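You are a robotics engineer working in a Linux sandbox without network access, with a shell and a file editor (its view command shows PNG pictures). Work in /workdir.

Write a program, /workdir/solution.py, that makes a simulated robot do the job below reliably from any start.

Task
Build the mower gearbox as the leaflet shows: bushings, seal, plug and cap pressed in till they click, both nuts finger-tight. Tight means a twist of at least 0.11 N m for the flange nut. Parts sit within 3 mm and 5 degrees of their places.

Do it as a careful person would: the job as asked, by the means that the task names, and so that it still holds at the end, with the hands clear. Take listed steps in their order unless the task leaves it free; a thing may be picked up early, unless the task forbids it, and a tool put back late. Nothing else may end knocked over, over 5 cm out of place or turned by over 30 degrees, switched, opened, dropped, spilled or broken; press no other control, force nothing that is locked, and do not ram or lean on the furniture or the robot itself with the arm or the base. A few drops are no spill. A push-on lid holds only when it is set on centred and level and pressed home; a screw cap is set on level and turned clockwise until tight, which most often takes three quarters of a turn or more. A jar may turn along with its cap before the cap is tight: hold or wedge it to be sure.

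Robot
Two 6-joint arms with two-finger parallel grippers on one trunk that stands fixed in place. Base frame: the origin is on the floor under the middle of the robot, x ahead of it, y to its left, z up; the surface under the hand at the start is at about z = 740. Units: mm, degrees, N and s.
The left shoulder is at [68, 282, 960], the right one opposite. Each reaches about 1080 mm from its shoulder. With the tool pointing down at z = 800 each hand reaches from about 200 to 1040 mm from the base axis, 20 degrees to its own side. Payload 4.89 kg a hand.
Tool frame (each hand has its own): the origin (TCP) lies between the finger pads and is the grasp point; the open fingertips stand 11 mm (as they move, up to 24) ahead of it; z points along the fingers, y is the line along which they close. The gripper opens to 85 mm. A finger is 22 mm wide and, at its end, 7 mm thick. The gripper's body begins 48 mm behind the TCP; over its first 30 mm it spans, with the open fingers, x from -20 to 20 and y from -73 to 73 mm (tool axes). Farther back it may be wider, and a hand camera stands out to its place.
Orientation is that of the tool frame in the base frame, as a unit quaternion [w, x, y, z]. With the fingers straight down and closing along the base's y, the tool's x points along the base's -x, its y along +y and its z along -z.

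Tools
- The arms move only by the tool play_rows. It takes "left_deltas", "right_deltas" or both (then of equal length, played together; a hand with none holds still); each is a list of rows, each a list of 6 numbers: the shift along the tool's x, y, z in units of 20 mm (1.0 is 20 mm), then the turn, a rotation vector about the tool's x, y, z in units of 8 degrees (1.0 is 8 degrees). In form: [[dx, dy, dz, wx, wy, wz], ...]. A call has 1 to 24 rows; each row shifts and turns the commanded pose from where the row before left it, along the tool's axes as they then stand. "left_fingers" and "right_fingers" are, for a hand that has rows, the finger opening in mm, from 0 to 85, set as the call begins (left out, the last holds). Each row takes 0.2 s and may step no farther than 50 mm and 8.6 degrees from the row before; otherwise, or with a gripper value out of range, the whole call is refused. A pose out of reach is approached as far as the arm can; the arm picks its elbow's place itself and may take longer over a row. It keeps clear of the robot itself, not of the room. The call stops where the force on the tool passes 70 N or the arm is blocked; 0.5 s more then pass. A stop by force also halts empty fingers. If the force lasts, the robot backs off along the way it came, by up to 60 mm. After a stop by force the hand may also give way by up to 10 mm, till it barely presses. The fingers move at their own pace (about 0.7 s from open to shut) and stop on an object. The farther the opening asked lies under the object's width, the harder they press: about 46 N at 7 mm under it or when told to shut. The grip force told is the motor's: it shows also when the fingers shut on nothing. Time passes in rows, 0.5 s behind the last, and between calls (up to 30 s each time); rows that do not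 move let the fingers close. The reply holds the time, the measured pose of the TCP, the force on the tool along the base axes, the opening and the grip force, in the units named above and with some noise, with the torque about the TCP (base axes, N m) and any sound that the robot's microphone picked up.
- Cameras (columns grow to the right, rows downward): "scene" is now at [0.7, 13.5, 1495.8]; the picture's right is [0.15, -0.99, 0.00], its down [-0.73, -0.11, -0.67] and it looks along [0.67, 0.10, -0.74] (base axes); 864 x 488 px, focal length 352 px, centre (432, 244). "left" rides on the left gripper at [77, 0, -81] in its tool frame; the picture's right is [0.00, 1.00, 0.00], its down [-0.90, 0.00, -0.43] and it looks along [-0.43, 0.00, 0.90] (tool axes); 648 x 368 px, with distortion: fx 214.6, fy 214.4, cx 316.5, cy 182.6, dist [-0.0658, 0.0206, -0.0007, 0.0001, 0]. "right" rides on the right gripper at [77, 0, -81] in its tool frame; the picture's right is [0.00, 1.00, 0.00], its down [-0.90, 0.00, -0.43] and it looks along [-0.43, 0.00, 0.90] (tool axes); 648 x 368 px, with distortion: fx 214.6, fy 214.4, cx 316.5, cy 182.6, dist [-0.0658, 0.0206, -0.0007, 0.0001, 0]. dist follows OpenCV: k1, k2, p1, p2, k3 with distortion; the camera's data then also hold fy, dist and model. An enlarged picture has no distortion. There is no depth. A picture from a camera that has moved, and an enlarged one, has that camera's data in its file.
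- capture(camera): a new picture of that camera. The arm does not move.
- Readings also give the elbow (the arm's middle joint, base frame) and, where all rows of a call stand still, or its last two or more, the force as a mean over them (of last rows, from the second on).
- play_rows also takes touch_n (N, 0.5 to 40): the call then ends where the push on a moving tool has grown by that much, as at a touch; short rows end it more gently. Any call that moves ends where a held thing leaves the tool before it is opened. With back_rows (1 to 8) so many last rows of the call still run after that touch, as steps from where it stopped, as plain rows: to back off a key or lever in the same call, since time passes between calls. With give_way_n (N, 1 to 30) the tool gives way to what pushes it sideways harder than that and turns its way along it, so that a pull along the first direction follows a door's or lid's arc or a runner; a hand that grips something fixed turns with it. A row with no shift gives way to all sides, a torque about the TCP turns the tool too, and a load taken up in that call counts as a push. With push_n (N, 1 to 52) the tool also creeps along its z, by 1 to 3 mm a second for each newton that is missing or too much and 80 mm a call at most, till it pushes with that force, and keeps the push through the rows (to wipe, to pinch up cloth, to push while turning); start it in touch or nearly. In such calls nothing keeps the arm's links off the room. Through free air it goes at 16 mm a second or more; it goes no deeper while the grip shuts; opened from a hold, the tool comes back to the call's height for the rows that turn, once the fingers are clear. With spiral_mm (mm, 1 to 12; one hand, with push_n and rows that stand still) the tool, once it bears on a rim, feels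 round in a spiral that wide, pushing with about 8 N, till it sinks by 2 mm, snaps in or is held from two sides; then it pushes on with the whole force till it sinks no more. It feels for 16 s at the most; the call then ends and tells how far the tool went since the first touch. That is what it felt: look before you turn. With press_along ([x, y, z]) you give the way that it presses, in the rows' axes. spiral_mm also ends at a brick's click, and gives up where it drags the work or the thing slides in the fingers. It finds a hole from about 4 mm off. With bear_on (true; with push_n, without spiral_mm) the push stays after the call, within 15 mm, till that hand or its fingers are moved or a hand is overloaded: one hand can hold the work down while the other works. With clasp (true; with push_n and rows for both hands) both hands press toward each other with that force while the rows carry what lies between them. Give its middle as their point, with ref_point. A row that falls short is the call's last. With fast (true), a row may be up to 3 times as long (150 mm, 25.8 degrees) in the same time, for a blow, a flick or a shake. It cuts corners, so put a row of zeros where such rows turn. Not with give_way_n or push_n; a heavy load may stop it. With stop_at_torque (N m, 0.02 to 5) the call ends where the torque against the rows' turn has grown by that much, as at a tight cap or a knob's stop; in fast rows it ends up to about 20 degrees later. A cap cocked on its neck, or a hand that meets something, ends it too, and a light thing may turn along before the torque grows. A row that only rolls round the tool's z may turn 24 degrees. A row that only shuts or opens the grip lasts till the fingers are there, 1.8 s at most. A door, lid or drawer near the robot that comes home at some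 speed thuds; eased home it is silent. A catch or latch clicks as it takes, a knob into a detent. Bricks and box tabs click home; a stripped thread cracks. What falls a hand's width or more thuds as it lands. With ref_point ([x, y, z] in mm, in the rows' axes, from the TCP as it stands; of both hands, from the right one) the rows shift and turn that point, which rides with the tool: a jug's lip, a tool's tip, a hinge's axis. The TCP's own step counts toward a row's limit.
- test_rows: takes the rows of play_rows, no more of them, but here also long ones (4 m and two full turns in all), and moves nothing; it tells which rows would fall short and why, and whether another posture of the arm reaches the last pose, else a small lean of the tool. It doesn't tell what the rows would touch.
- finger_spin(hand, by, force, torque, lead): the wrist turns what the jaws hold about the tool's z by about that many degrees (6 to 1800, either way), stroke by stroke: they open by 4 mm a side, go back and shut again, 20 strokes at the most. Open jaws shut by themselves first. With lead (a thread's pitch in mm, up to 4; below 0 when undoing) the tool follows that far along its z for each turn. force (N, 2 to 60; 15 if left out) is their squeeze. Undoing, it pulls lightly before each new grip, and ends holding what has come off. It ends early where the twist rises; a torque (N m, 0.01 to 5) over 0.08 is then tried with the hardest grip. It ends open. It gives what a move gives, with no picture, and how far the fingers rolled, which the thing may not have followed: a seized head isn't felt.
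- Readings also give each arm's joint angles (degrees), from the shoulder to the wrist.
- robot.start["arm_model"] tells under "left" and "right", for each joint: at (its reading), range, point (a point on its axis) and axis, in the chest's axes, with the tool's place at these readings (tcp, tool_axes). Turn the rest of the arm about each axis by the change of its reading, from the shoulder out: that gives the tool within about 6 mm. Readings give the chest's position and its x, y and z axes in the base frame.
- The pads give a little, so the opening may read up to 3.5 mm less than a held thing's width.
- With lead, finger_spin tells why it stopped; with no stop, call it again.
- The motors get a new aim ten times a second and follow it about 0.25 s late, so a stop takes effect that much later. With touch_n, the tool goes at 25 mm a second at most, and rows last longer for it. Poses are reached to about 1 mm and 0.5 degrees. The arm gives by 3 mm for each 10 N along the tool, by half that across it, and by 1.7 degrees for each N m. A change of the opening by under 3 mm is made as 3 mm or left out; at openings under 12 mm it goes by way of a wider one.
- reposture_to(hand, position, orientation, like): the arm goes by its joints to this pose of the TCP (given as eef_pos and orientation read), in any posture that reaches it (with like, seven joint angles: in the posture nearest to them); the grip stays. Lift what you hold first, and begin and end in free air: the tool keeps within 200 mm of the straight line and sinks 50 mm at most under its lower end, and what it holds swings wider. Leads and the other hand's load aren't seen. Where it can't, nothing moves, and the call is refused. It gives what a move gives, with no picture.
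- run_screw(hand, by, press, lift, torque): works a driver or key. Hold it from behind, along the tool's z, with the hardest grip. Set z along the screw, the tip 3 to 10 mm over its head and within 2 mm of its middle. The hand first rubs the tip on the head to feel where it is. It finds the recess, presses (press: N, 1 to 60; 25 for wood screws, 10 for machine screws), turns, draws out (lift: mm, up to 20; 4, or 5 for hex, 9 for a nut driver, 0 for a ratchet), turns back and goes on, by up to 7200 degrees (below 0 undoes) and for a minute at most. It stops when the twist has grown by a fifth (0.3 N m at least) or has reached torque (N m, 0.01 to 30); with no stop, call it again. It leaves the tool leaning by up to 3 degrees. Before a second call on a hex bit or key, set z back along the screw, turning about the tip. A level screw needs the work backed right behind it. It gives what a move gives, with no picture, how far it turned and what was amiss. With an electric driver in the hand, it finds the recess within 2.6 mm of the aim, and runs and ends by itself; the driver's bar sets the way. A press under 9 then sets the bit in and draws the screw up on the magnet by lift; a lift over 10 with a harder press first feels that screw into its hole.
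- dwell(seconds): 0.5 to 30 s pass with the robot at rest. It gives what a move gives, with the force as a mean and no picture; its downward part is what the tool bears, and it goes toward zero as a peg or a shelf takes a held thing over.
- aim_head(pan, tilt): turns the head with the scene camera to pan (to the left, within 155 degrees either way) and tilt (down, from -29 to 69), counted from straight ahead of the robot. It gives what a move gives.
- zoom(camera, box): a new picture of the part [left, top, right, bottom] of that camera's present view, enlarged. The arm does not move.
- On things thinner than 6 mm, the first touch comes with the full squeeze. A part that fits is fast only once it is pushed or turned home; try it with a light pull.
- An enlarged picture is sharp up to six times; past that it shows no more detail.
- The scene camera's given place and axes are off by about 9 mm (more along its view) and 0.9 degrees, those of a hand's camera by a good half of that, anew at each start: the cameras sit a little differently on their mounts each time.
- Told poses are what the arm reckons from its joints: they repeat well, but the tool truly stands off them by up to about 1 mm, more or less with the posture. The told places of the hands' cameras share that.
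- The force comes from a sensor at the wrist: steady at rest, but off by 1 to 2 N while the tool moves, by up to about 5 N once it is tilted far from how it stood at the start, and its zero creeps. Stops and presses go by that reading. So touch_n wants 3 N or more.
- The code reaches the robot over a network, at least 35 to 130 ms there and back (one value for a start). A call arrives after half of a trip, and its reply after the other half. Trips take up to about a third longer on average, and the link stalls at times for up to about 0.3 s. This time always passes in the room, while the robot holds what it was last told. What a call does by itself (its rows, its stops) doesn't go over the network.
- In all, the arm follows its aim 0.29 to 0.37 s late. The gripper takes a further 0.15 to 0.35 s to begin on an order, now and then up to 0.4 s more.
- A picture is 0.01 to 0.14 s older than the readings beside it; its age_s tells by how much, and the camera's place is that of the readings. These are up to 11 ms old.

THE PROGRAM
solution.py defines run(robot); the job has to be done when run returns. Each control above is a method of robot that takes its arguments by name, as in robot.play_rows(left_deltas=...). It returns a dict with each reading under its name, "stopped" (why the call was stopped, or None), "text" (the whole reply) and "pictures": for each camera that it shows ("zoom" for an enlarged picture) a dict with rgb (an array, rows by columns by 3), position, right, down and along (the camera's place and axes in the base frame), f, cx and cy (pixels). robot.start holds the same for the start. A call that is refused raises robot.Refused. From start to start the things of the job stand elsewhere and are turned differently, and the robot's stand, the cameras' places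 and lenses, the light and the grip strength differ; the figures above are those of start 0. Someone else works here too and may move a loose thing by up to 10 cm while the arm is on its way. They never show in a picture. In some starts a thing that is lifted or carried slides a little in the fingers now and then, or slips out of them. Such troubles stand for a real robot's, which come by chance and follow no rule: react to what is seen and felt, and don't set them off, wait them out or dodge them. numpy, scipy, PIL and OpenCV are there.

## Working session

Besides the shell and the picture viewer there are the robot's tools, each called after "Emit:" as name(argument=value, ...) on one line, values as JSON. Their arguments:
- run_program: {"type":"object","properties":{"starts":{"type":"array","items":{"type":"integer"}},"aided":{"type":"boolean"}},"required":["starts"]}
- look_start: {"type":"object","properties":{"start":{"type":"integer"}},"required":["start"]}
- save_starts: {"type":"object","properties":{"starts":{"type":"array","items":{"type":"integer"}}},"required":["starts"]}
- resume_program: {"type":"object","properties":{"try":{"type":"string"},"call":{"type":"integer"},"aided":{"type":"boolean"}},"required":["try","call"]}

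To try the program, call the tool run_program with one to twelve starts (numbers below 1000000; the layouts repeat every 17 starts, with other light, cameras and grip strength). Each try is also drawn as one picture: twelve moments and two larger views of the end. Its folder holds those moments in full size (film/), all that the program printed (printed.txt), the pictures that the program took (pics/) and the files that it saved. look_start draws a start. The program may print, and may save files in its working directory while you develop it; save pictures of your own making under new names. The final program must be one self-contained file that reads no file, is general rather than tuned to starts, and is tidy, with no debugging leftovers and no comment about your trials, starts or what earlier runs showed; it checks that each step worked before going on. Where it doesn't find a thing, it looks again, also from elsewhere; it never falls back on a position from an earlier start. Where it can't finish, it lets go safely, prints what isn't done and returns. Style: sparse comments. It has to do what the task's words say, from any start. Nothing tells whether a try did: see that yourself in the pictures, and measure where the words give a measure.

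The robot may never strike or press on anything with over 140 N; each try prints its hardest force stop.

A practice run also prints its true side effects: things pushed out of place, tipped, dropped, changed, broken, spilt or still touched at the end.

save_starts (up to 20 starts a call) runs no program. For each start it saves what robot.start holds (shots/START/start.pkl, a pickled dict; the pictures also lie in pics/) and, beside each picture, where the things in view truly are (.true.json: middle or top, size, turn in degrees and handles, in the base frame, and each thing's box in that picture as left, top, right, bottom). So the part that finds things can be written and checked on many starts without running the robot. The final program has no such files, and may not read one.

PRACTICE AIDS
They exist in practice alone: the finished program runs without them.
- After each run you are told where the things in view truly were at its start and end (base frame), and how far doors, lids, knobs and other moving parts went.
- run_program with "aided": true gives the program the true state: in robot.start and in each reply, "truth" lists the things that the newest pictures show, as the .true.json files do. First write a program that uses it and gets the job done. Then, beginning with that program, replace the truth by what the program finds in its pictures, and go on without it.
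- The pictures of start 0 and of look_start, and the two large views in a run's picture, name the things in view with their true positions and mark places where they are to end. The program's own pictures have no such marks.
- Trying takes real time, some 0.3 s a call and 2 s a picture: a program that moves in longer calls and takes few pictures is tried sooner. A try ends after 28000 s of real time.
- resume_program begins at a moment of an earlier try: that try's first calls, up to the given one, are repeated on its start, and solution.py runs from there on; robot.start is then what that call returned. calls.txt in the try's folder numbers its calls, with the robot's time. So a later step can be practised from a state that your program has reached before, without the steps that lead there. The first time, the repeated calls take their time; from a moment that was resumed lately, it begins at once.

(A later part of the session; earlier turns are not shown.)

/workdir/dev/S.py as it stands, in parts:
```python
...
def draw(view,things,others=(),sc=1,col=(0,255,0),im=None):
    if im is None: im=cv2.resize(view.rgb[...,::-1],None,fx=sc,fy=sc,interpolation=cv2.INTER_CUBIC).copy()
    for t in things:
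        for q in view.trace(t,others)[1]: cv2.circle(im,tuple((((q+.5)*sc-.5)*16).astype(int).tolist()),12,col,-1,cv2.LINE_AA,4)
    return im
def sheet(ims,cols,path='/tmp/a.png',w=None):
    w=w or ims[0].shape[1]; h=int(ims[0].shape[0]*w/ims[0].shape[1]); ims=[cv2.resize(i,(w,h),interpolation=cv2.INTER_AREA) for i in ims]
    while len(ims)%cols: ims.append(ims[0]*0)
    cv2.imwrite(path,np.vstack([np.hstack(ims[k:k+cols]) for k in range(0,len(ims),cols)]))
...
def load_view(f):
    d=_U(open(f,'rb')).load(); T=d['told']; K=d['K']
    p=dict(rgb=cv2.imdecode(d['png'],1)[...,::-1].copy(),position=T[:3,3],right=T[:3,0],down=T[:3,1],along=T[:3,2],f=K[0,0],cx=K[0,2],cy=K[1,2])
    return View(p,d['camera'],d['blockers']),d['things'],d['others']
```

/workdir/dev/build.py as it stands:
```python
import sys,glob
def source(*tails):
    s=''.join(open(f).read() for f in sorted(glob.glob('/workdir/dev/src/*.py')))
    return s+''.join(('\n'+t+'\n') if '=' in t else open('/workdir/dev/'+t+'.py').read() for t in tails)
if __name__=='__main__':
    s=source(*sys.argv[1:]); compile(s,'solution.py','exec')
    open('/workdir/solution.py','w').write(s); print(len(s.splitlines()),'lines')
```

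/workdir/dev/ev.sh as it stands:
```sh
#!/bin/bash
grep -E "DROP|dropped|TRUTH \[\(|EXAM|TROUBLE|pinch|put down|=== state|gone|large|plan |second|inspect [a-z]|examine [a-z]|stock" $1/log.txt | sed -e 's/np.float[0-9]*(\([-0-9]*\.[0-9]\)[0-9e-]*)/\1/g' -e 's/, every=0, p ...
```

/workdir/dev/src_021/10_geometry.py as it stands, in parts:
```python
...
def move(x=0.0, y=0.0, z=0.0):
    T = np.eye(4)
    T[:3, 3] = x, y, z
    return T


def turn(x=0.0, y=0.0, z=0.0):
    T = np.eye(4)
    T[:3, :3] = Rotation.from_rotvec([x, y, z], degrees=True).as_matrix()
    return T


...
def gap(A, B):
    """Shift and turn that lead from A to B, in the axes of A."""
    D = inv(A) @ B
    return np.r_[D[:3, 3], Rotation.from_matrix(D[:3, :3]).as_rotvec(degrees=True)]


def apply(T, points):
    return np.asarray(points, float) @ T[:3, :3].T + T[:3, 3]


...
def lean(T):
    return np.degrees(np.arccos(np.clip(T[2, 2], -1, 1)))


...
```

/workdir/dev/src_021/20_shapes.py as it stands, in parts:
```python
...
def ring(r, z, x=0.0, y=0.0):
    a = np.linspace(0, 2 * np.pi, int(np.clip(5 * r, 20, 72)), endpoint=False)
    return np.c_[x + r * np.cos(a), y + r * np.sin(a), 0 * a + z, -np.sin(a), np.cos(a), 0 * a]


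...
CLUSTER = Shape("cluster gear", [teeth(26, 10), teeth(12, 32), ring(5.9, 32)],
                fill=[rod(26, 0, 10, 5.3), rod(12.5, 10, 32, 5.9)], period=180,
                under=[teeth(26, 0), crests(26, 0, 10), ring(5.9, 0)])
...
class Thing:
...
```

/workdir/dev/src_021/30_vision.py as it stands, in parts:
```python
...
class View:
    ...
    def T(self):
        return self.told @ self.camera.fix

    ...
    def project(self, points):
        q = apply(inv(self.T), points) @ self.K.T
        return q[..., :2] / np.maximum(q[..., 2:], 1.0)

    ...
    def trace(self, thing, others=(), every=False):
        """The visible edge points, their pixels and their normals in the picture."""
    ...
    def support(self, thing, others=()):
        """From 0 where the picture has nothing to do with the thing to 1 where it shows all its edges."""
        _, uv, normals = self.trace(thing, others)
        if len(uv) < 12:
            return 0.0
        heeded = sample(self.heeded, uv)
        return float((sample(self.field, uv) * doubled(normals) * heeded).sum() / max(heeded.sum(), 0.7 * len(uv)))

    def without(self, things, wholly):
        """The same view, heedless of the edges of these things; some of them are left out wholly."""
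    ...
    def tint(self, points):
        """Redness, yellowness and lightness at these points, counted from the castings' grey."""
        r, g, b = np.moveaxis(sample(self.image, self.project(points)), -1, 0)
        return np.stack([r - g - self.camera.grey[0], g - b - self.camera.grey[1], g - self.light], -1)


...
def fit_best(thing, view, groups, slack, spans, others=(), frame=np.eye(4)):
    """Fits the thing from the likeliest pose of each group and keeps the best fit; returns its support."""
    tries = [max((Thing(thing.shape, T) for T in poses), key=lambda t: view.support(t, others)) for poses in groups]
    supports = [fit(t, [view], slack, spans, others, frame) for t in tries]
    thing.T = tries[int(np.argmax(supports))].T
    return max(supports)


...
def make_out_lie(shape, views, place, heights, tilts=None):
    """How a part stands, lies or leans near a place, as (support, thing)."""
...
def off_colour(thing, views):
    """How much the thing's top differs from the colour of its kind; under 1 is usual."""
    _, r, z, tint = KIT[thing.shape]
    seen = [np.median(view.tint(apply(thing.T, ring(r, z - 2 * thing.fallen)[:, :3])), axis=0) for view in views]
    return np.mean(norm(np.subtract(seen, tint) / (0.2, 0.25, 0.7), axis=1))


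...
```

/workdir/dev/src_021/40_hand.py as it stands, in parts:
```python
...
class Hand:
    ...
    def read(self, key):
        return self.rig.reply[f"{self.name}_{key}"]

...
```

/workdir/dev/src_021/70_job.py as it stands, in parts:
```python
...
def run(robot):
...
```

```bash
cd /workdir; cat > dev/vs.py <<'E'
import sys,cv2,glob,numpy as np
ims=[]
for a in sys.argv[1:]:
    if '/' in a: d=a; continue
    f=glob.glob(f'{d}/v/{int(a):03d}_*.jpg')[0]; im=cv2.resize(cv2.imread(f),(600,341),interpolation=cv2.INTER_AREA); t=d[-2:]+' '+f.split('/')[-1][:-4]
    cv2.putText(im,t,(4,18),0,.55,(0,0,0),3); cv2.putText(im,t,(4,18),0,.55,(0,255,255),1); ims.append(im)
while len(ims)%3: ims.append(ims[0]*0)
cv2.imwrite('/tmp/a.png',np.vstack([np.hstack(ims[k:k+3]) for k in range(0,len(ims),3)]))
E
grep "view" runs/021_start52/log.txt | grep exam | head -2;  grep "view" runs/021_start61/log.txt | grep exam | head -4; dev/ev.sh runs/021_start56 | awk '/state 8/{p=1} p' | head -24; grep "view" runs/021_start56/log.txt | tail -3;  dev/ev.sh runs/021_start59 | awk '/state 5/{p=1} p' | head -24; dev/ev.sh runs/021_start60 | awk '/state 12/{p=1} p' | head -24;  python3 dev/vs.py runs/021_start54 82 83 84 runs/021_start55 147 148 149
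```

```text
      view 5 examine
      view 6 examine
      view 71 examine
      view 72 examine
=== state 8 at call 375
      examine dowel pin 0.19 0.04 2.44 15.88 [525.16 109.52 752.07] 740.86
EXAM dowel pin False lean=90 [521.37  97.27 745.7 ] true=[]
      examine dowel pin 0.15 0.30 0.51 90.00 [566.12 -41.03 744.72] 739.72
EXAM dowel pin False lean=90 [565.82 -16.39 744.7 ] true=[]
      examine dowel pin 0.17 0.24 1.90 90.00 [537.33  18.8  745.72] 740.72
EXAM dowel pin False lean=90 [558.23  20.72 744.69] true=[]
      examine dowel pin 0.27 0.42 1.98 90.00 [548.73 -68.67 744.56] 739.56
EXAM dowel pin False lean=90 [546.9  -40.44 744.69] true=[]
      stock [] of 1
      TROUBLE the dowel pin was not found
TRUTH [('dowel pin', [672.0, 99.0, 757.0], 90)]
      examine dowel pin 0.27 0.47 1.75 99.89 [731.92  71.59 746.6 ] 740.10
EXAM dowel pin False lean=90 [732.86  64.3  744.7 ] true=[]
      examine dowel pin 0.26 0.52 1.39 102.92 [495.17 -83.78 744.97] 738.04
EXAM dowel pin False lean=90 [494.85 -82.65 744.7 ] true=[]
EXAM dowel pin False lean=90 [1184.84   63.63  744.67] true=[]
      examine dowel pin 0.59 1.19 0.70 90.00 [671.65  98.14 758.32] 753.32
EXAM dowel pin True lean=90 [671.65  98.14 757.62] true=[([672.0, 99.0, 757.0], 90)]
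      stock [('dowel pin', [677.0, 107.0, 758.0])] of 1
      TROUBLE the dowel pin cannot be stood up
      examine dowel pin 0.17 0.23 1.99 90.00 [537.96  13.28 745.69] 740.69
EXAM dowel pin False lean=90 [543.95  27.91 745.71] true=[]
      examine dowel pin 0.18 0.24 2.00 90.00 [541.65  -7.22 745.73] 740.73
      view 189 wide
      view 190 examine
      view 191 examine
=== state 5 at call 253
      plan cluster gear left 13.16 345.00 0 44.70 [784.   112.78 739.5 ]
      inspect cluster gear 0.89 [-0.02 -0.27  1.07] 0.00
      second 0.85 [-0.15 -0.28  0.05]
      view 70 second
DROP cluster gear at [687.5  184.41 874.57]
      TROUBLE injected slip
      dropped cluster gear [687.55 184.44 858.57]
      examine cluster gear 0.08 0.08 1.72 76.92 [814.27 401.19 766.33] 735.79
EXAM cluster gear False lean=120 [841.83 379.59 760.29] true=[]
      stock [] of 1
TRUTH [('cluster gear', [677.0, 177.0, 772.0], 174)]
      stock [] of 1
      TROUBLE the cluster gear was not found
TRUTH [('cluster gear', [677.0, 177.0, 772.0], 174)]
      stock [] of 1
      TROUBLE the cluster gear was not found
TRUTH [('cluster gear', [677.0, 177.0, 772.0], 174)]
      stock [] of 1
      TROUBLE the cluster gear was not found
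TRUTH [('cluster gear', [677.0, 177.0, 772.0], 174)]
      stock [] of 1
      TROUBLE the cluster gear was not found
TRUTH [('cluster gear', [677.0, 177.0, 772.0], 174)]
=== state 12 at call 295
      plan vent plug right 14.08 0.00 0 34 [ 731.   -376.82  740.7 ]
      inspect vent plug 0.88 [ 1.33  0.01 -0.59] 0.00
      second 0.87 [-0.16  0.24  0.01]
      view 96 second
DROP vent plug at [712.78 -67.23 865.9 ]
      TROUBLE injected slip
      dropped vent plug [712.83 -67.29 857.  ]
      examine vent plug 0.38 0.42 1.61 14.82 [ 825.04 -188.52  749.36] 739.71
EXAM vent plug False lean=68 [ 812.63 -175.5   747.85] true=[]
      examine vent plug 0.25 0.36 0.14 102.38 [826.41 199.44 750.19] 740.79
EXAM vent plug False lean=68 [839.33 205.7  747.86] true=[]
      examine vent plug 0.34 0.49 0.20 70.42 [812.27 -68.68 751.88] 744.04
EXAM vent plug False lean=68 [803.03 -88.73 747.85] true=[]
      stock [] of 1
TRUTH [('vent plug', [303.0, -79.0, 748.0], 90)]
      TROUBLE a move ended early: ['left']
TRUTH [('vent plug', [303.0, -79.0, 748.0], 90)]
      TROUBLE a move ended early: ['left']
TRUTH [('vent plug', [303.0, -79.0, 748.0], 90)]
      examine vent plug 0.47 0.37 2.69 158.69 [560.76 452.37 749.17] 738.52
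EXAM vent plug False lean=0 [560.   447.91 749.2 ] true=[]
EXAM vent plug False lean=68 [973.37 -94.09 748.06] true=[]
      stock [] of 1
```

View /tmp/a.png

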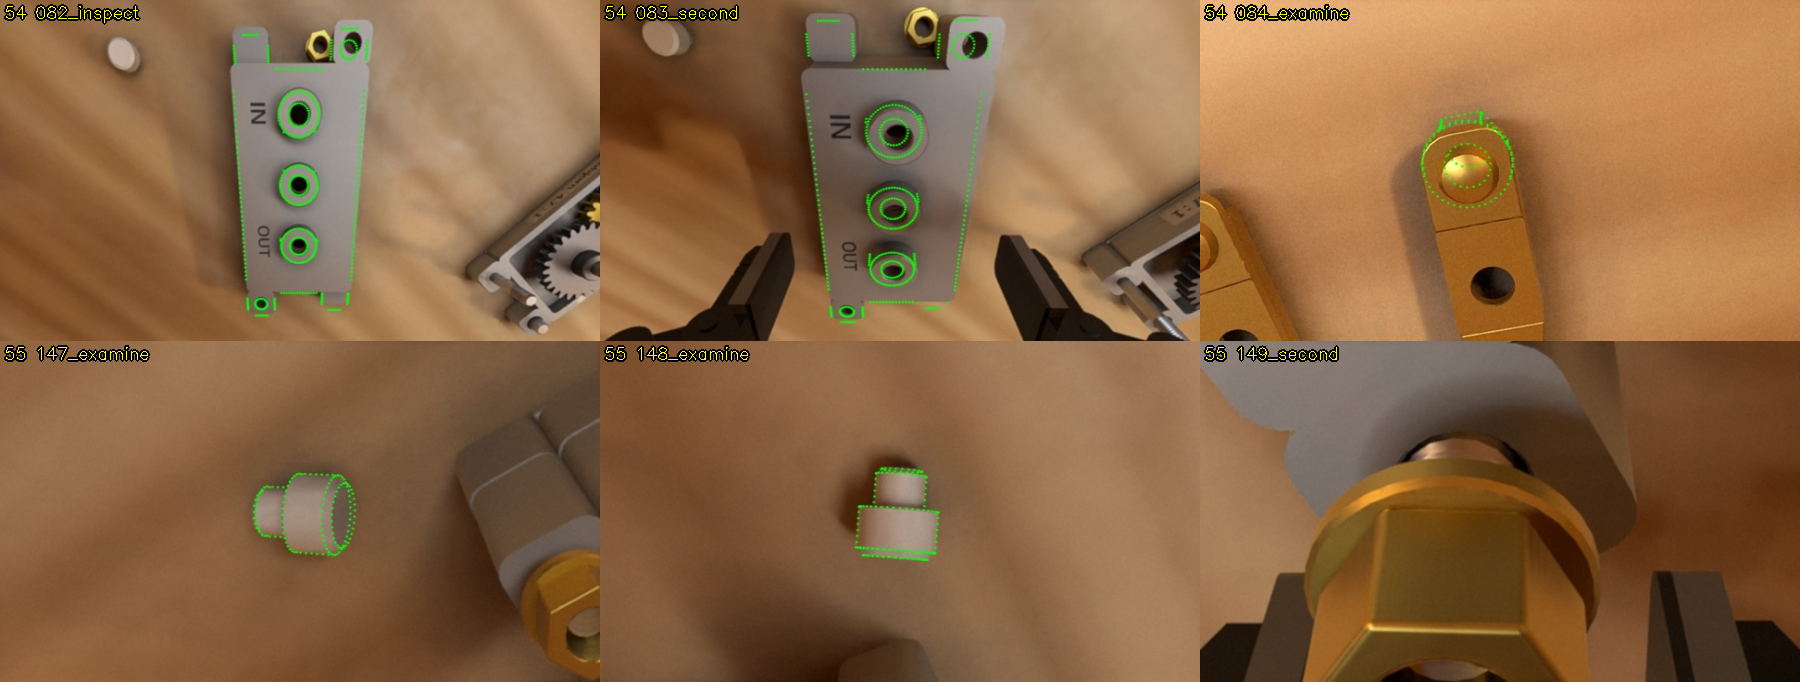

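```bash
cd /workdir; grep -B3 "EXAM dowel pin True" runs/021_start56/log.txt | grep view | head -2; grep "view.*wide" runs/021_start59/log.txt | tail -12 | head -4;  grep -A3 "TROUBLE a move ended early: \['left" -B4 runs/021_start60/log.txt | cut -c1-220 | head -14; python3 - <<'E'
import re,subprocess
L=open('/workdir/runs/021_start56/log.txt').read().split('\n'); k=[i for i,l in enumerate(L) if l.startswith('EXAM dowel pin True')][0]; a=[l.split()[1] for l in L[k-2:k]]
subprocess.run(['python3','dev/vs.py','runs/021_start52','5','6','runs/021_start56',*a,'runs/021_start61','71','72','runs/021_start59','72','73','76'])
E
```

```text
      view 91 examine
      view 92 examine
      view 25 wide
      view 26 wide
      view 50 wide
      view 51 wide
      stray [738. -52.] 0.22 True 0.45 1.01 68.00 0.26
#349 t=637.5 r=2909  right=7 [399.9, -519.9, 1010.4] F[-0.3, -0.1, -0.6] w5.2 
#350 t=641.4 r=2918  left=15 [1027.4, 335.5, 902.3] F[-13.6, 4.7, 0.1] w18.8 
#352 t=645.6 r=2929  left=16 [1028.4, 292.2, 905.6] F[-48.1, -17.8, -9.0] w16.8 
      TROUBLE a move ended early: ['left']
#353 t=647.1 r=2933  left=2 left_fingers=22.8 [1027.4, 293.1, 905.1] F[-50.6, -16.2, -9.1] w20.4 
TRUTH [('vent plug', [303.0, -79.0, 748.0], 90)]
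#354 t=651.3 r=2943  left=17 [403.8, 506.6, 1012.0] F[0.6, -0.3, 0.0] w22.8 
      TROUBLE a move ended early: ['left']
TRUTH [('vent plug', [303.0, -79.0, 748.0], 90)]
#355 t=654.0 r=2950  left=10 right=10 [439.8, 399.5, 969.3] F[-0.4, 0.2, 0.0] w22.8 [428.9, -120.1, 976.2] F[0.4, -0.6, -0.3] w5.2 
#358 t=655.9 r=2957  left=5 right=5 [614.8, 399.0, 968.8] F[-0.6, -0.3, 0.5] w22.8 [605.4, -120.0, 975.3] F[0.1, 0.3, -0.1] w5.2 
```

View /tmp/a.png

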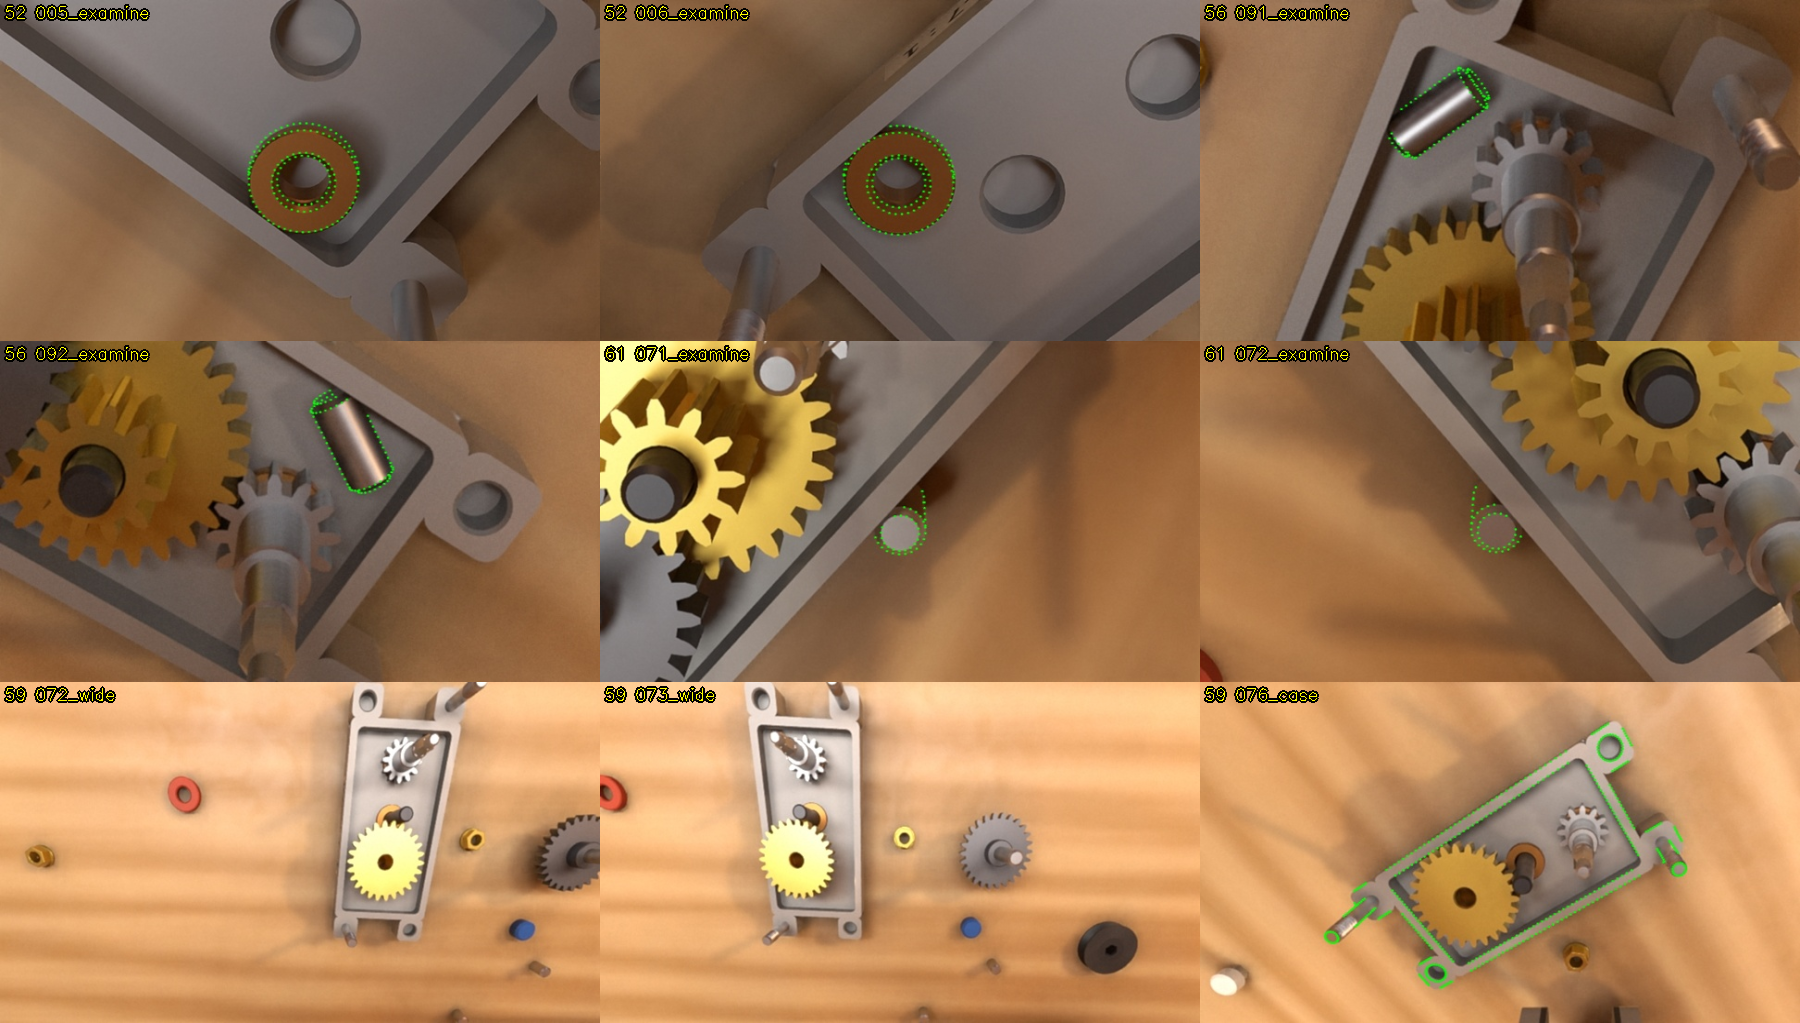

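```bash
cd /workdir; dev/ev.sh runs/021_start62 150 | awk '/state 3/{exit} /DROP/{p=1} p' | grep -v -E "stock|TRUTH|^ +examine" | head -30; echo; for s in 56 60; do grep -B14 "cluster gear did not" runs/021_start$s/log.txt | grep -v view | sed -e 's/ r=[0-9]*//' | cut -c1-170; done; grep -m12 "stray" <(awk '/dropped cluster/{p=1} p' runs/021_start59/log.txt)
```

```text
DROP bushing at [539.39  61.08 863.33]
      TROUBLE injected slip
      dropped bushing [539.41  61.08 857.48]
EXAM bushing True lean=180 [614.9  103.85 745.96] true=[([615.0, 104.0, 746.0], 180)]
      pinch bushing left -14.84 56.00 Grip(tip=2.1, width=15.1, x=-0.0, y=1.3) 31.18 14.79
      second 0.73 [-0.33  0.32 -0.36]
      view 7 second
      TROUBLE the bushing is not where it was
EXAM bushing True lean=180 [614.65  73.17 746.24] true=[([614.0, 73.0, 746.0], 180)]
      pinch bushing left -15.96 48.00 Grip(tip=1.8, width=15.1, x=-0.1, y=1.3) 31.19 15.87
      second 0.88 [-0.33  0.27 -0.32]
      view 10 second
      TROUBLE the bushing is not where it was
EXAM bushing True lean=180 [614.43  66.26 746.05] true=[]
      pinch bushing left -17.00 24.00 Grip(tip=1.4, width=15.1, x=0.1, y=0.4) 22.20 17.98
      second 0.61 [-0.14 -0.17  0.04]
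      view 15 second
      TROUBLE the bushing is not where it was
EXAM bushing True lean=180 [615.44  64.33 746.26] true=[([615.0, 64.0, 746.0], 180)]
      pinch bushing right -17.27 24.00 Grip(tip=1.3, width=15.1, x=0.5, y=-0.5) 31.17 18.44
      second 0.68 [ 0.59  0.16 -0.31]
      view 18 second
      TROUBLE the bushing is not where it was
EXAM bushing True lean=180 [616.59  65.48 745.95] true=[]
      pinch bushing left -17.53 56.00 Grip(tip=2.1, width=15.1, x=-0.2, y=1.2) 31.20 14.78
      second 0.84 [-0.36  0.35 -0.47]
      view 23 second
      TROUBLE the bushing is not where it was
EXAM bushing True lean=180 [615.48  57.87 746.03] true=[([615.0, 58.0, 746.0], 180)]
      pinch bushing left -16.29 40.00 Grip(tip=2.0, width=15.1, x=0.5, y=0.0) 31.18 17.53

      slide -0.00 0.00 0.00 0.03
      case 0.75 [-0.69  3.87 -0.1  -0.    0.   -2.12] [699.31  50.34 739.6 ]
#226 t=438.6  right=6 [699.5, 57.3, 854.7] F[-0.6, -0.5, -1.9] w26.9 
      load cluster gear 0.85 [-0.09  0.    0.07 -0.01  0.   -0.02] 0.00 [-0.11  0.    0.11 -0.01  0.12 -0.02]
      slide 0.00 -0.05 0.00 0.02
#228 t=440.4  right=4 [700.6, 58.5, 841.2] F[-0.8, -0.3, -1.2] w26.9 
#229 t=442.0  touch_n=8 right=20 [700.3, 58.8, 835.9] F[-0.4, -0.1, 0.9] w26.9 stopped in row 5 (right hand): TOUCH
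      lower 41.71 [ -0.83  -0.49 -41.71   0.11   0.19   0.07]
#230 t=443.7  push_n=12 right=5 [699.9, 58.6, 835.8] F[-1.1, -0.2, 9.2] w26.9 
      push 41.61 [ -0.61  -0.1  -41.61   0.11   0.03   0.07]
#231 t=460.6  push_n=12 spiral_mm=3 right=12 [699.9, 60.7, 836.2] F[-0.9, -0.7, 5.8] w26.9 the right tool went since the first touch: [-0.2, 2.2, 0.2]
      spiral 42.01 [ -2.71  -0.01 -42.01   0.19   0.11   1.12]
      TROUBLE the cluster gear did not go in
      slide 0.00 -0.03 -0.00 -0.03
      case 0.74 [-0.42 -3.31  0.07  0.   -0.    2.69] [703.66 -35.08 740.17]
#169 t=282.1  right=6 [706.7, -41.7, 854.8] F[0.7, 0.2, -2.2] w26.8 
      load cluster gear 0.80 [-0.08 -0.01  0.11  0.   -0.    0.01] 0.00 [-0.07 -0.01  0.07  0.   -0.08  0.01]
      slide 0.00 -0.01 -0.00 -0.01
#171 t=283.9  right=4 [706.6, -41.5, 840.8] F[0.3, -0.2, -2.0] w26.8 
#172 t=285.6  touch_n=8 right=20 [707.2, -41.0, 836.7] F[0.0, -0.5, 0.6] w26.8 stopped in row 5 (right hand): TOUCH
      lower 42.05 [  0.16   0.27 -42.05  -0.1    0.06   0.01]
#173 t=287.3  push_n=12 right=5 [707.5, -40.6, 836.6] F[-0.6, -0.9, 11.1] w26.8 
      push 41.95 [  0.38   0.72 -41.95  -0.22  -0.14   0.01]
#174 t=304.2  push_n=12 spiral_mm=3 right=12 [706.9, -38.3, 836.4] F[0.7, -0.6, 4.8] w26.8 the right tool went since the first touch: [-0.6, 2.5, 0.2]
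      spiral 41.75 [  2.7    1.23 -41.75  -0.08  -0.35   0.68]
      TROUBLE the cluster gear did not go in
      stray [826. 260.] 0.29 False 0.14 1.58 117.74 0.05
      stray [702. 316.] 0.25 False 0.14 2.00 123.00 -0.11
      stray [754. 180.] 0.17 False 0.11 1.92 123.00 -0.21
      stray [682. 304.] 0.17 False 0.14 2.00 123.00 -0.20
      stray [642.  28.] 0.17 False 0.10 2.08 123.00 -0.30
      stray [738. 224.] 0.15 False 0.09 2.09 123.00 -0.33
      stray [566. 232.] 0.15 False 0.09 2.35 180.00 -0.41
      stray [834. 412.] 0.14 False 0.73 1.46 120.26 0.81
      stray [678. 136.] 0.14 False 0.29 2.42 174.77 -0.09
      stray [710. 228.] 0.13 False 0.10 2.47 123.00 -0.43
      stray [834. 156.] 0.13 False 0.19 1.66 123.00 -0.06
      stray [826. 320.] 0.13 False 0.33 1.42 119.03 0.26
```

```bash
cd /workdir; grep -m20 "stray" <(awk '/dropped cluster/{p=1} p' runs/021_start59/log.txt) | tail -8; grep -A9 "pinch bushing" runs/021_start62/log.txt | grep -E "lower|gripped|pinch|touch" | sed -e 's/np.float[0-9]*(\([-0-9]*\.[0-9]\)[0-9e-]*)/\1/g' -e 's/ r=[0-9]*//' | cut -c1-170 | head -28; grep -h "^      case " runs/021_*/log.txt | awk '{print $2}' | sort -n | awk '{a[NR]=$1} END{print NR, a[1],a[3],a[10],a[20],a[int(NR/4)],a[int(NR/2)]}';  grep -H "^      case " runs/021_*/log.txt runs/019_*/log.txt | tr -d '[]' | awk '$4>2||$4<-2||$5>2||$5<-2||$9>1||$9<-1' | cut -c1-130; grep -A1 "case 0.7[45] .*\(3.87\|3.31\)" runs/021_*/log.txt | grep view
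```

```text
      stray [706. 176.] 0.52 True 0.29 2.42 174.80 -0.03
      stray [678. 160.] 0.39 True 0.30 2.42 174.84 -0.14
      stray [574. 216.] 0.33 True 0.08 3.28 123.00 -0.82
      stray [570. 156.] 0.30 True 0.06 2.38 123.00 -0.62
      stray [674. 196.] 0.29 True 0.30 2.42 174.72 -0.24
      stray [610. 184.] 0.26 True 0.04 2.76 180.00 -0.81
      stray [706. 200.] 0.25 True 0.29 2.42 174.81 -0.28
      stray [646. 184.] 0.25 True 0.29 2.42 174.79 -0.29
      pinch bushing left -14.84 56.00 Grip(tip=2.1, width=15.1, every=0, phase=0, x=-0.0, y=1.3, squeeze=10) 31.18 14.79
#78 t=171.3  touch_n=10 left=5 [616.0, 119.2, 768.1] F[-7.4, 0.5, 4.9] w31.4 
      lower -0.45 [-0.19 -0.41  0.53 -0.07 -0.33 -0.05]
      gripped 5.00 0.10 [-7.2, 0.2, 4.4] [-0.33 -0.4   0.5  -0.07  0.18 -0.05]
      pinch bushing left -15.96 48.00 Grip(tip=1.8, width=15.1, every=0, phase=0, x=-0.1, y=1.3, squeeze=10) 31.19 15.87
#114 t=238.4  touch_n=10 left=5 [616.4, 87.5, 770.4] F[-6.3, 0.2, 4.9] w31.7 
      lower -0.13 [-0.62  0.21 -0.49  0.11  0.09 -0.21]
      gripped 5.30 0.10 [-6.5, 0.7, 4.1] [-0.54  0.21 -0.56  0.11  0.09 -0.21]
      pinch bushing left -17.00 24.00 Grip(tip=1.4, width=15.1, every=0, phase=0, x=0.1, y=0.4, squeeze=10) 22.20 17.98
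#129 t=292.5  touch_n=10 left=6 [609.8, 79.3, 769.8] F[-4.1, 0.5, 1.9] w22.4 
      lower 0.30 [-0.22 -0.17 -0.23  0.09 -0.24 -0.22]
      gripped 4.00 2.80 [-5.1, 1.3, 7.9] [-1.14 -0.04 -3.22 -0.07 -0.09 -0.09]
      pinch bushing right -17.27 24.00 Grip(tip=1.3, width=15.1, every=0, phase=0, x=0.5, y=-0.5, squeeze=10) 31.17 18.44
#166 t=363.8  touch_n=10 right=5 [609.9, 58.7, 774.0] F[-1.6, -0.3, 0.9] w30.7 
      lower 0.29 [ 0.09  0.12 -0.36  0.03  0.15 -0.03]
      gripped 5.90 0.10 [-2.3, -1.0, 5.2] [-1.05 -0.16 -2.59  0.18  0.09 -0.06]
      pinch bushing left -17.53 56.00 Grip(tip=2.1, width=15.1, every=0, phase=0, x=-0.2, y=1.2, squeeze=10) 31.20 14.78
#181 t=421.1  touch_n=10 left=5 [618.9, 80.6, 768.6] F[-7.2, 0.5, 5.7] w30.7 
      lower 0.06 [0.29 0.55 0.32 0.28 0.17 0.06]
      gripped 5.60 0.10 [-7.2, 0.4, 5.6] [ 0.05  0.37  0.32  0.08 -0.28 -0.16]
      pinch bushing left -16.29 40.00 Grip(tip=2.0, width=15.1, every=0, phase=0, x=0.5, y=0.0, squeeze=10) 31.18 17.53
#217 t=489.5  touch_n=10 left=5 [606.7, 57.6, 771.0] F[-1.9, 0.2, -2.2] w31.7 
      lower -0.54 [ 0.05 -0.51  0.66  0.09 -0.24 -0.23]
      gripped 15.20 39.70 [-2.0, 0.3, -2.4] [ 0.05 -0.51  0.66  0.09 -0.24 -0.23]
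      pinch bushing left 2.92 24.00 Grip(tip=9.6, width=21.9, every=0, phase=0, x=-0.0, y=1.0, squeeze=10) 37.99 0.58
#234 t=526.6  touch_n=10 left=8 [619.3, 127.8, 770.1] F[1.4, 0.1, 0.5] w38.0 
      lower 0.34 [ 0.2   0.06 -0.28  0.04  0.13 -0.05]
      gripped 21.10 39.20 [1.8, -0.1, 0.6] [ 0.24  0.06 -0.37  0.04  0.13 -0.05]
256 0.71 0.74 0.76 0.78 0.86 0.93
runs/021_start51/log.txt:      case 0.74 -0.14  4.84  0.04 -0.    0.   -3.68 580.16 249.8  740.34
runs/021_start51/log.txt:      case 0.89  0.6  -5.05 -0.04 -0.   -0.    3.69 575.13 249.04 740.26
runs/021_start51/log.txt:      case 0.78  0.53  1.71 -0.15 -0.    0.    1.24 576.73 249.26 740.15
runs/021_start51/log.txt:      case 0.86 -0.39 -1.45 -0.53 -0.   -0.   -1.2  575.25 249.47 739.77
runs/021_start53/log.txt:      case 0.71 -2.02 -0.23  0.09  0.   -0.   -0.04 594.96  -6.32 764.39
runs/021_start55/log.txt:      case 0.77  0.36  3.72 -0.02 -0.    0.   -2.47 692.14 -44.66 740.78
runs/021_start55/log.txt:      case 0.83 -0.55 -3.8   0.14 -0.   -0.    2.46 688.44 -43.62 740.94
runs/021_start56/log.txt:      case 0.75 -0.69  3.87 -0.1  -0.    0.   -2.12 699.31  50.34 739.6 
runs/021_start56/log.txt:      case 0.91  0.73 -3.11 -0.06 -0.   -0.    2.33 696.16  49.76 739.64
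runs/021_start58/log.txt:      case 0.80  0.21  3.51  0.02 -0.    0.   -2.57 641.65  72.34 740.12
runs/021_start58/log.txt:      case 0.91  0.19 -3.79 -0.04 -0.    0.    2.56 637.88  72.7  740.06
runs/021_start60/log.txt:      case 0.74 -0.42 -3.31  0.07  0.   -0.    2.69 703.66 -35.08 740.17
runs/021_start60/log.txt:      case 0.90  0.42  4.02  0.06  0.   -0.   -2.66 699.93 -36.63 740.16
runs/019_start36/log.txt:      case 0.80 -0.37  2.96 -0.03 -0.    0.   -2.39 596.62  -8.02 740.47
runs/019_start36/log.txt:      case 0.93 -0.47 -3.29  0.19 -0.    0.    2.39 593.45  -7.04 740.69
runs/019_start42/log.txt:      case 0.92 -2.25 -0.36 -0.07  0.    0.   -0.03 654.62 183.8  740.13
runs/019_start46/log.txt:      case 0.70  0.14 -1.84  0.03 -0.   -0.    1.4  695.6   73.93 741.13
runs/019_start46/log.txt:      case 0.91 -1.25  3.37 -0.16  0.    0.   -2.44 693.82  73.58 740.94
runs/021_start56/log.txt-      view 59 case
runs/021_start60/log.txt-      view 41 case
```

```bash
cd /workdir; cat > /tmp/c6.py <<'E'
exec(open('/workdir/dev/S.py').read())
import sys
fs=sorted(glob.glob('runs/021_start*/v/*_case.pkl'))[int(sys.argv[1])::2]; n=0; t0=time.process_time()
for f in fs:
    v,(t,),o=load_view(f); s0=v.support(t,o)
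    if s0>0.88: continue
    a=Thing(t.shape,t.T); n+=1
    s=fit_best(a,v,[[a.T@move(x,y)@turn(z=w)] for x,y,w in [(0,0,0),(4,0,0),(-4,0,0)]+[(0,y,w) for y in (-3.5,3.5) for w in (-2.5,0,2.5)]],(2,2,0.4,0.005,0.005,3),(2.5,2,1.5,1,0.7),o)
    g=gap(t.T,a.T)
    if norm(g[:2])>0.5 or abs(g[5])>0.4: print(f[5:],t.shape.name,'%.2f %.2f'%(s0,s),g)
print(n,time.process_time()-t0)
E
python3 /tmp/c6.py 0 > /tmp/o1 & python3 /tmp/c6.py 1 > /tmp/o2; wait; cat /tmp/o1 /tmp/o2
```

```text
021_start51/v/072_case.pkl case 0.74 0.93 [ 0.16 -5.04  0.08 -0.    0.    3.53]
021_start51/v/080_case.pkl case 0.78 0.90 [-0.03 -1.48  0.04 -0.   -0.   -1.27]
021_start56/v/059_case.pkl case 0.75 0.95 [ 0.68 -3.27 -0.08 -0.   -0.    2.34]
021_start58/v/106_case.pkl case 0.80 0.93 [-0.26 -3.43  0.08 -0.    0.    2.45]
021_start58/v/169_case.pkl cover 0.75 0.80 [ 2.86 -0.02  0.03  0.   -0.    0.01]
43 23.703906684
021_start55/v/087_case.pkl case 0.77 0.93 [-0.23 -3.39  0.09 -0.   -0.    2.39]
021_start60/v/041_case.pkl case 0.74 0.96 [ 0.43  3.84  0.04  0.    0.   -2.65]
021_start62/v/207_case.pkl cover 0.79 0.80 [ 0.84 -0.02  0.07  0.   -0.    0.02]
36 20.024722653
```

```bash
cd /workdir; cat > /tmp/c7.py <<'E'
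exec(open('/workdir/dev/S.py').read())
V=[load_view('runs/021_start59/v/%03d_wide.pkl'%f) for f in (72,73)]; others=V[0][2]; raw=[v[0] for v in V]
vs=[v.without(others,[]) for v in raw]; ims=[]
for views in (vs,raw):
  for H in ((12,24),(16,)):
    s,t=make_out_lie(CLUSTER,views,np.array([694,176,740.]),H); print(s,t.middle,lean(t.T),off_colour(t,views),[len(v.trace(t)[0]) for v in views],[v.support(t) for v in views])
    u=np.int32(views[0].project(t.middle)); im=draw(views[0],[t],(),4); x,y=np.maximum(u*4-230,0); ims.append(im[y:y+460,x:x+460])
sheet(ims,4,w=450)
print(vs[0].tint(apply(t.T,ring(19,0)[:5,:3])),vs[0].tint(apply(t.T,ring(19,8)[:5,:3])))
E
python3 /tmp/c7.py
```

```text
0.29547304603807695 [676.57 177.1  772.63] 174.83583489485386 2.4192690579881364 [439, 409] [0.4149043457932348, 0.33604174628291905]
0.2934008889212524 [676.57 177.15 772.73] 174.71277895901596 2.4167285576605444 [438, 409] [0.4162689433989621, 0.3305328344435427]
0.33941318679899374 [676.58 177.13 772.63] 174.7524107587864 2.416992169220814 [438, 409] [0.42936979669795394, 0.40945657690003356]
0.3377683470351773 [676.55 177.15 772.73] 174.8018199902757 2.417298873812544 [438, 409] [0.4274791093930821, 0.4080575846772725]
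[[-0.11  0.14  0.38]
 [-0.11  0.14  0.38]
 [-0.11  0.14  0.38]
 [-0.11  0.14  0.38]
 [-0.12  0.15  0.38]] [[-0.11  0.14  0.38]
 [-0.11  0.14  0.38]
 [-0.11  0.14  0.38]
 [-0.11  0.14  0.38]
 [-0.11  0.15  0.38]]
```

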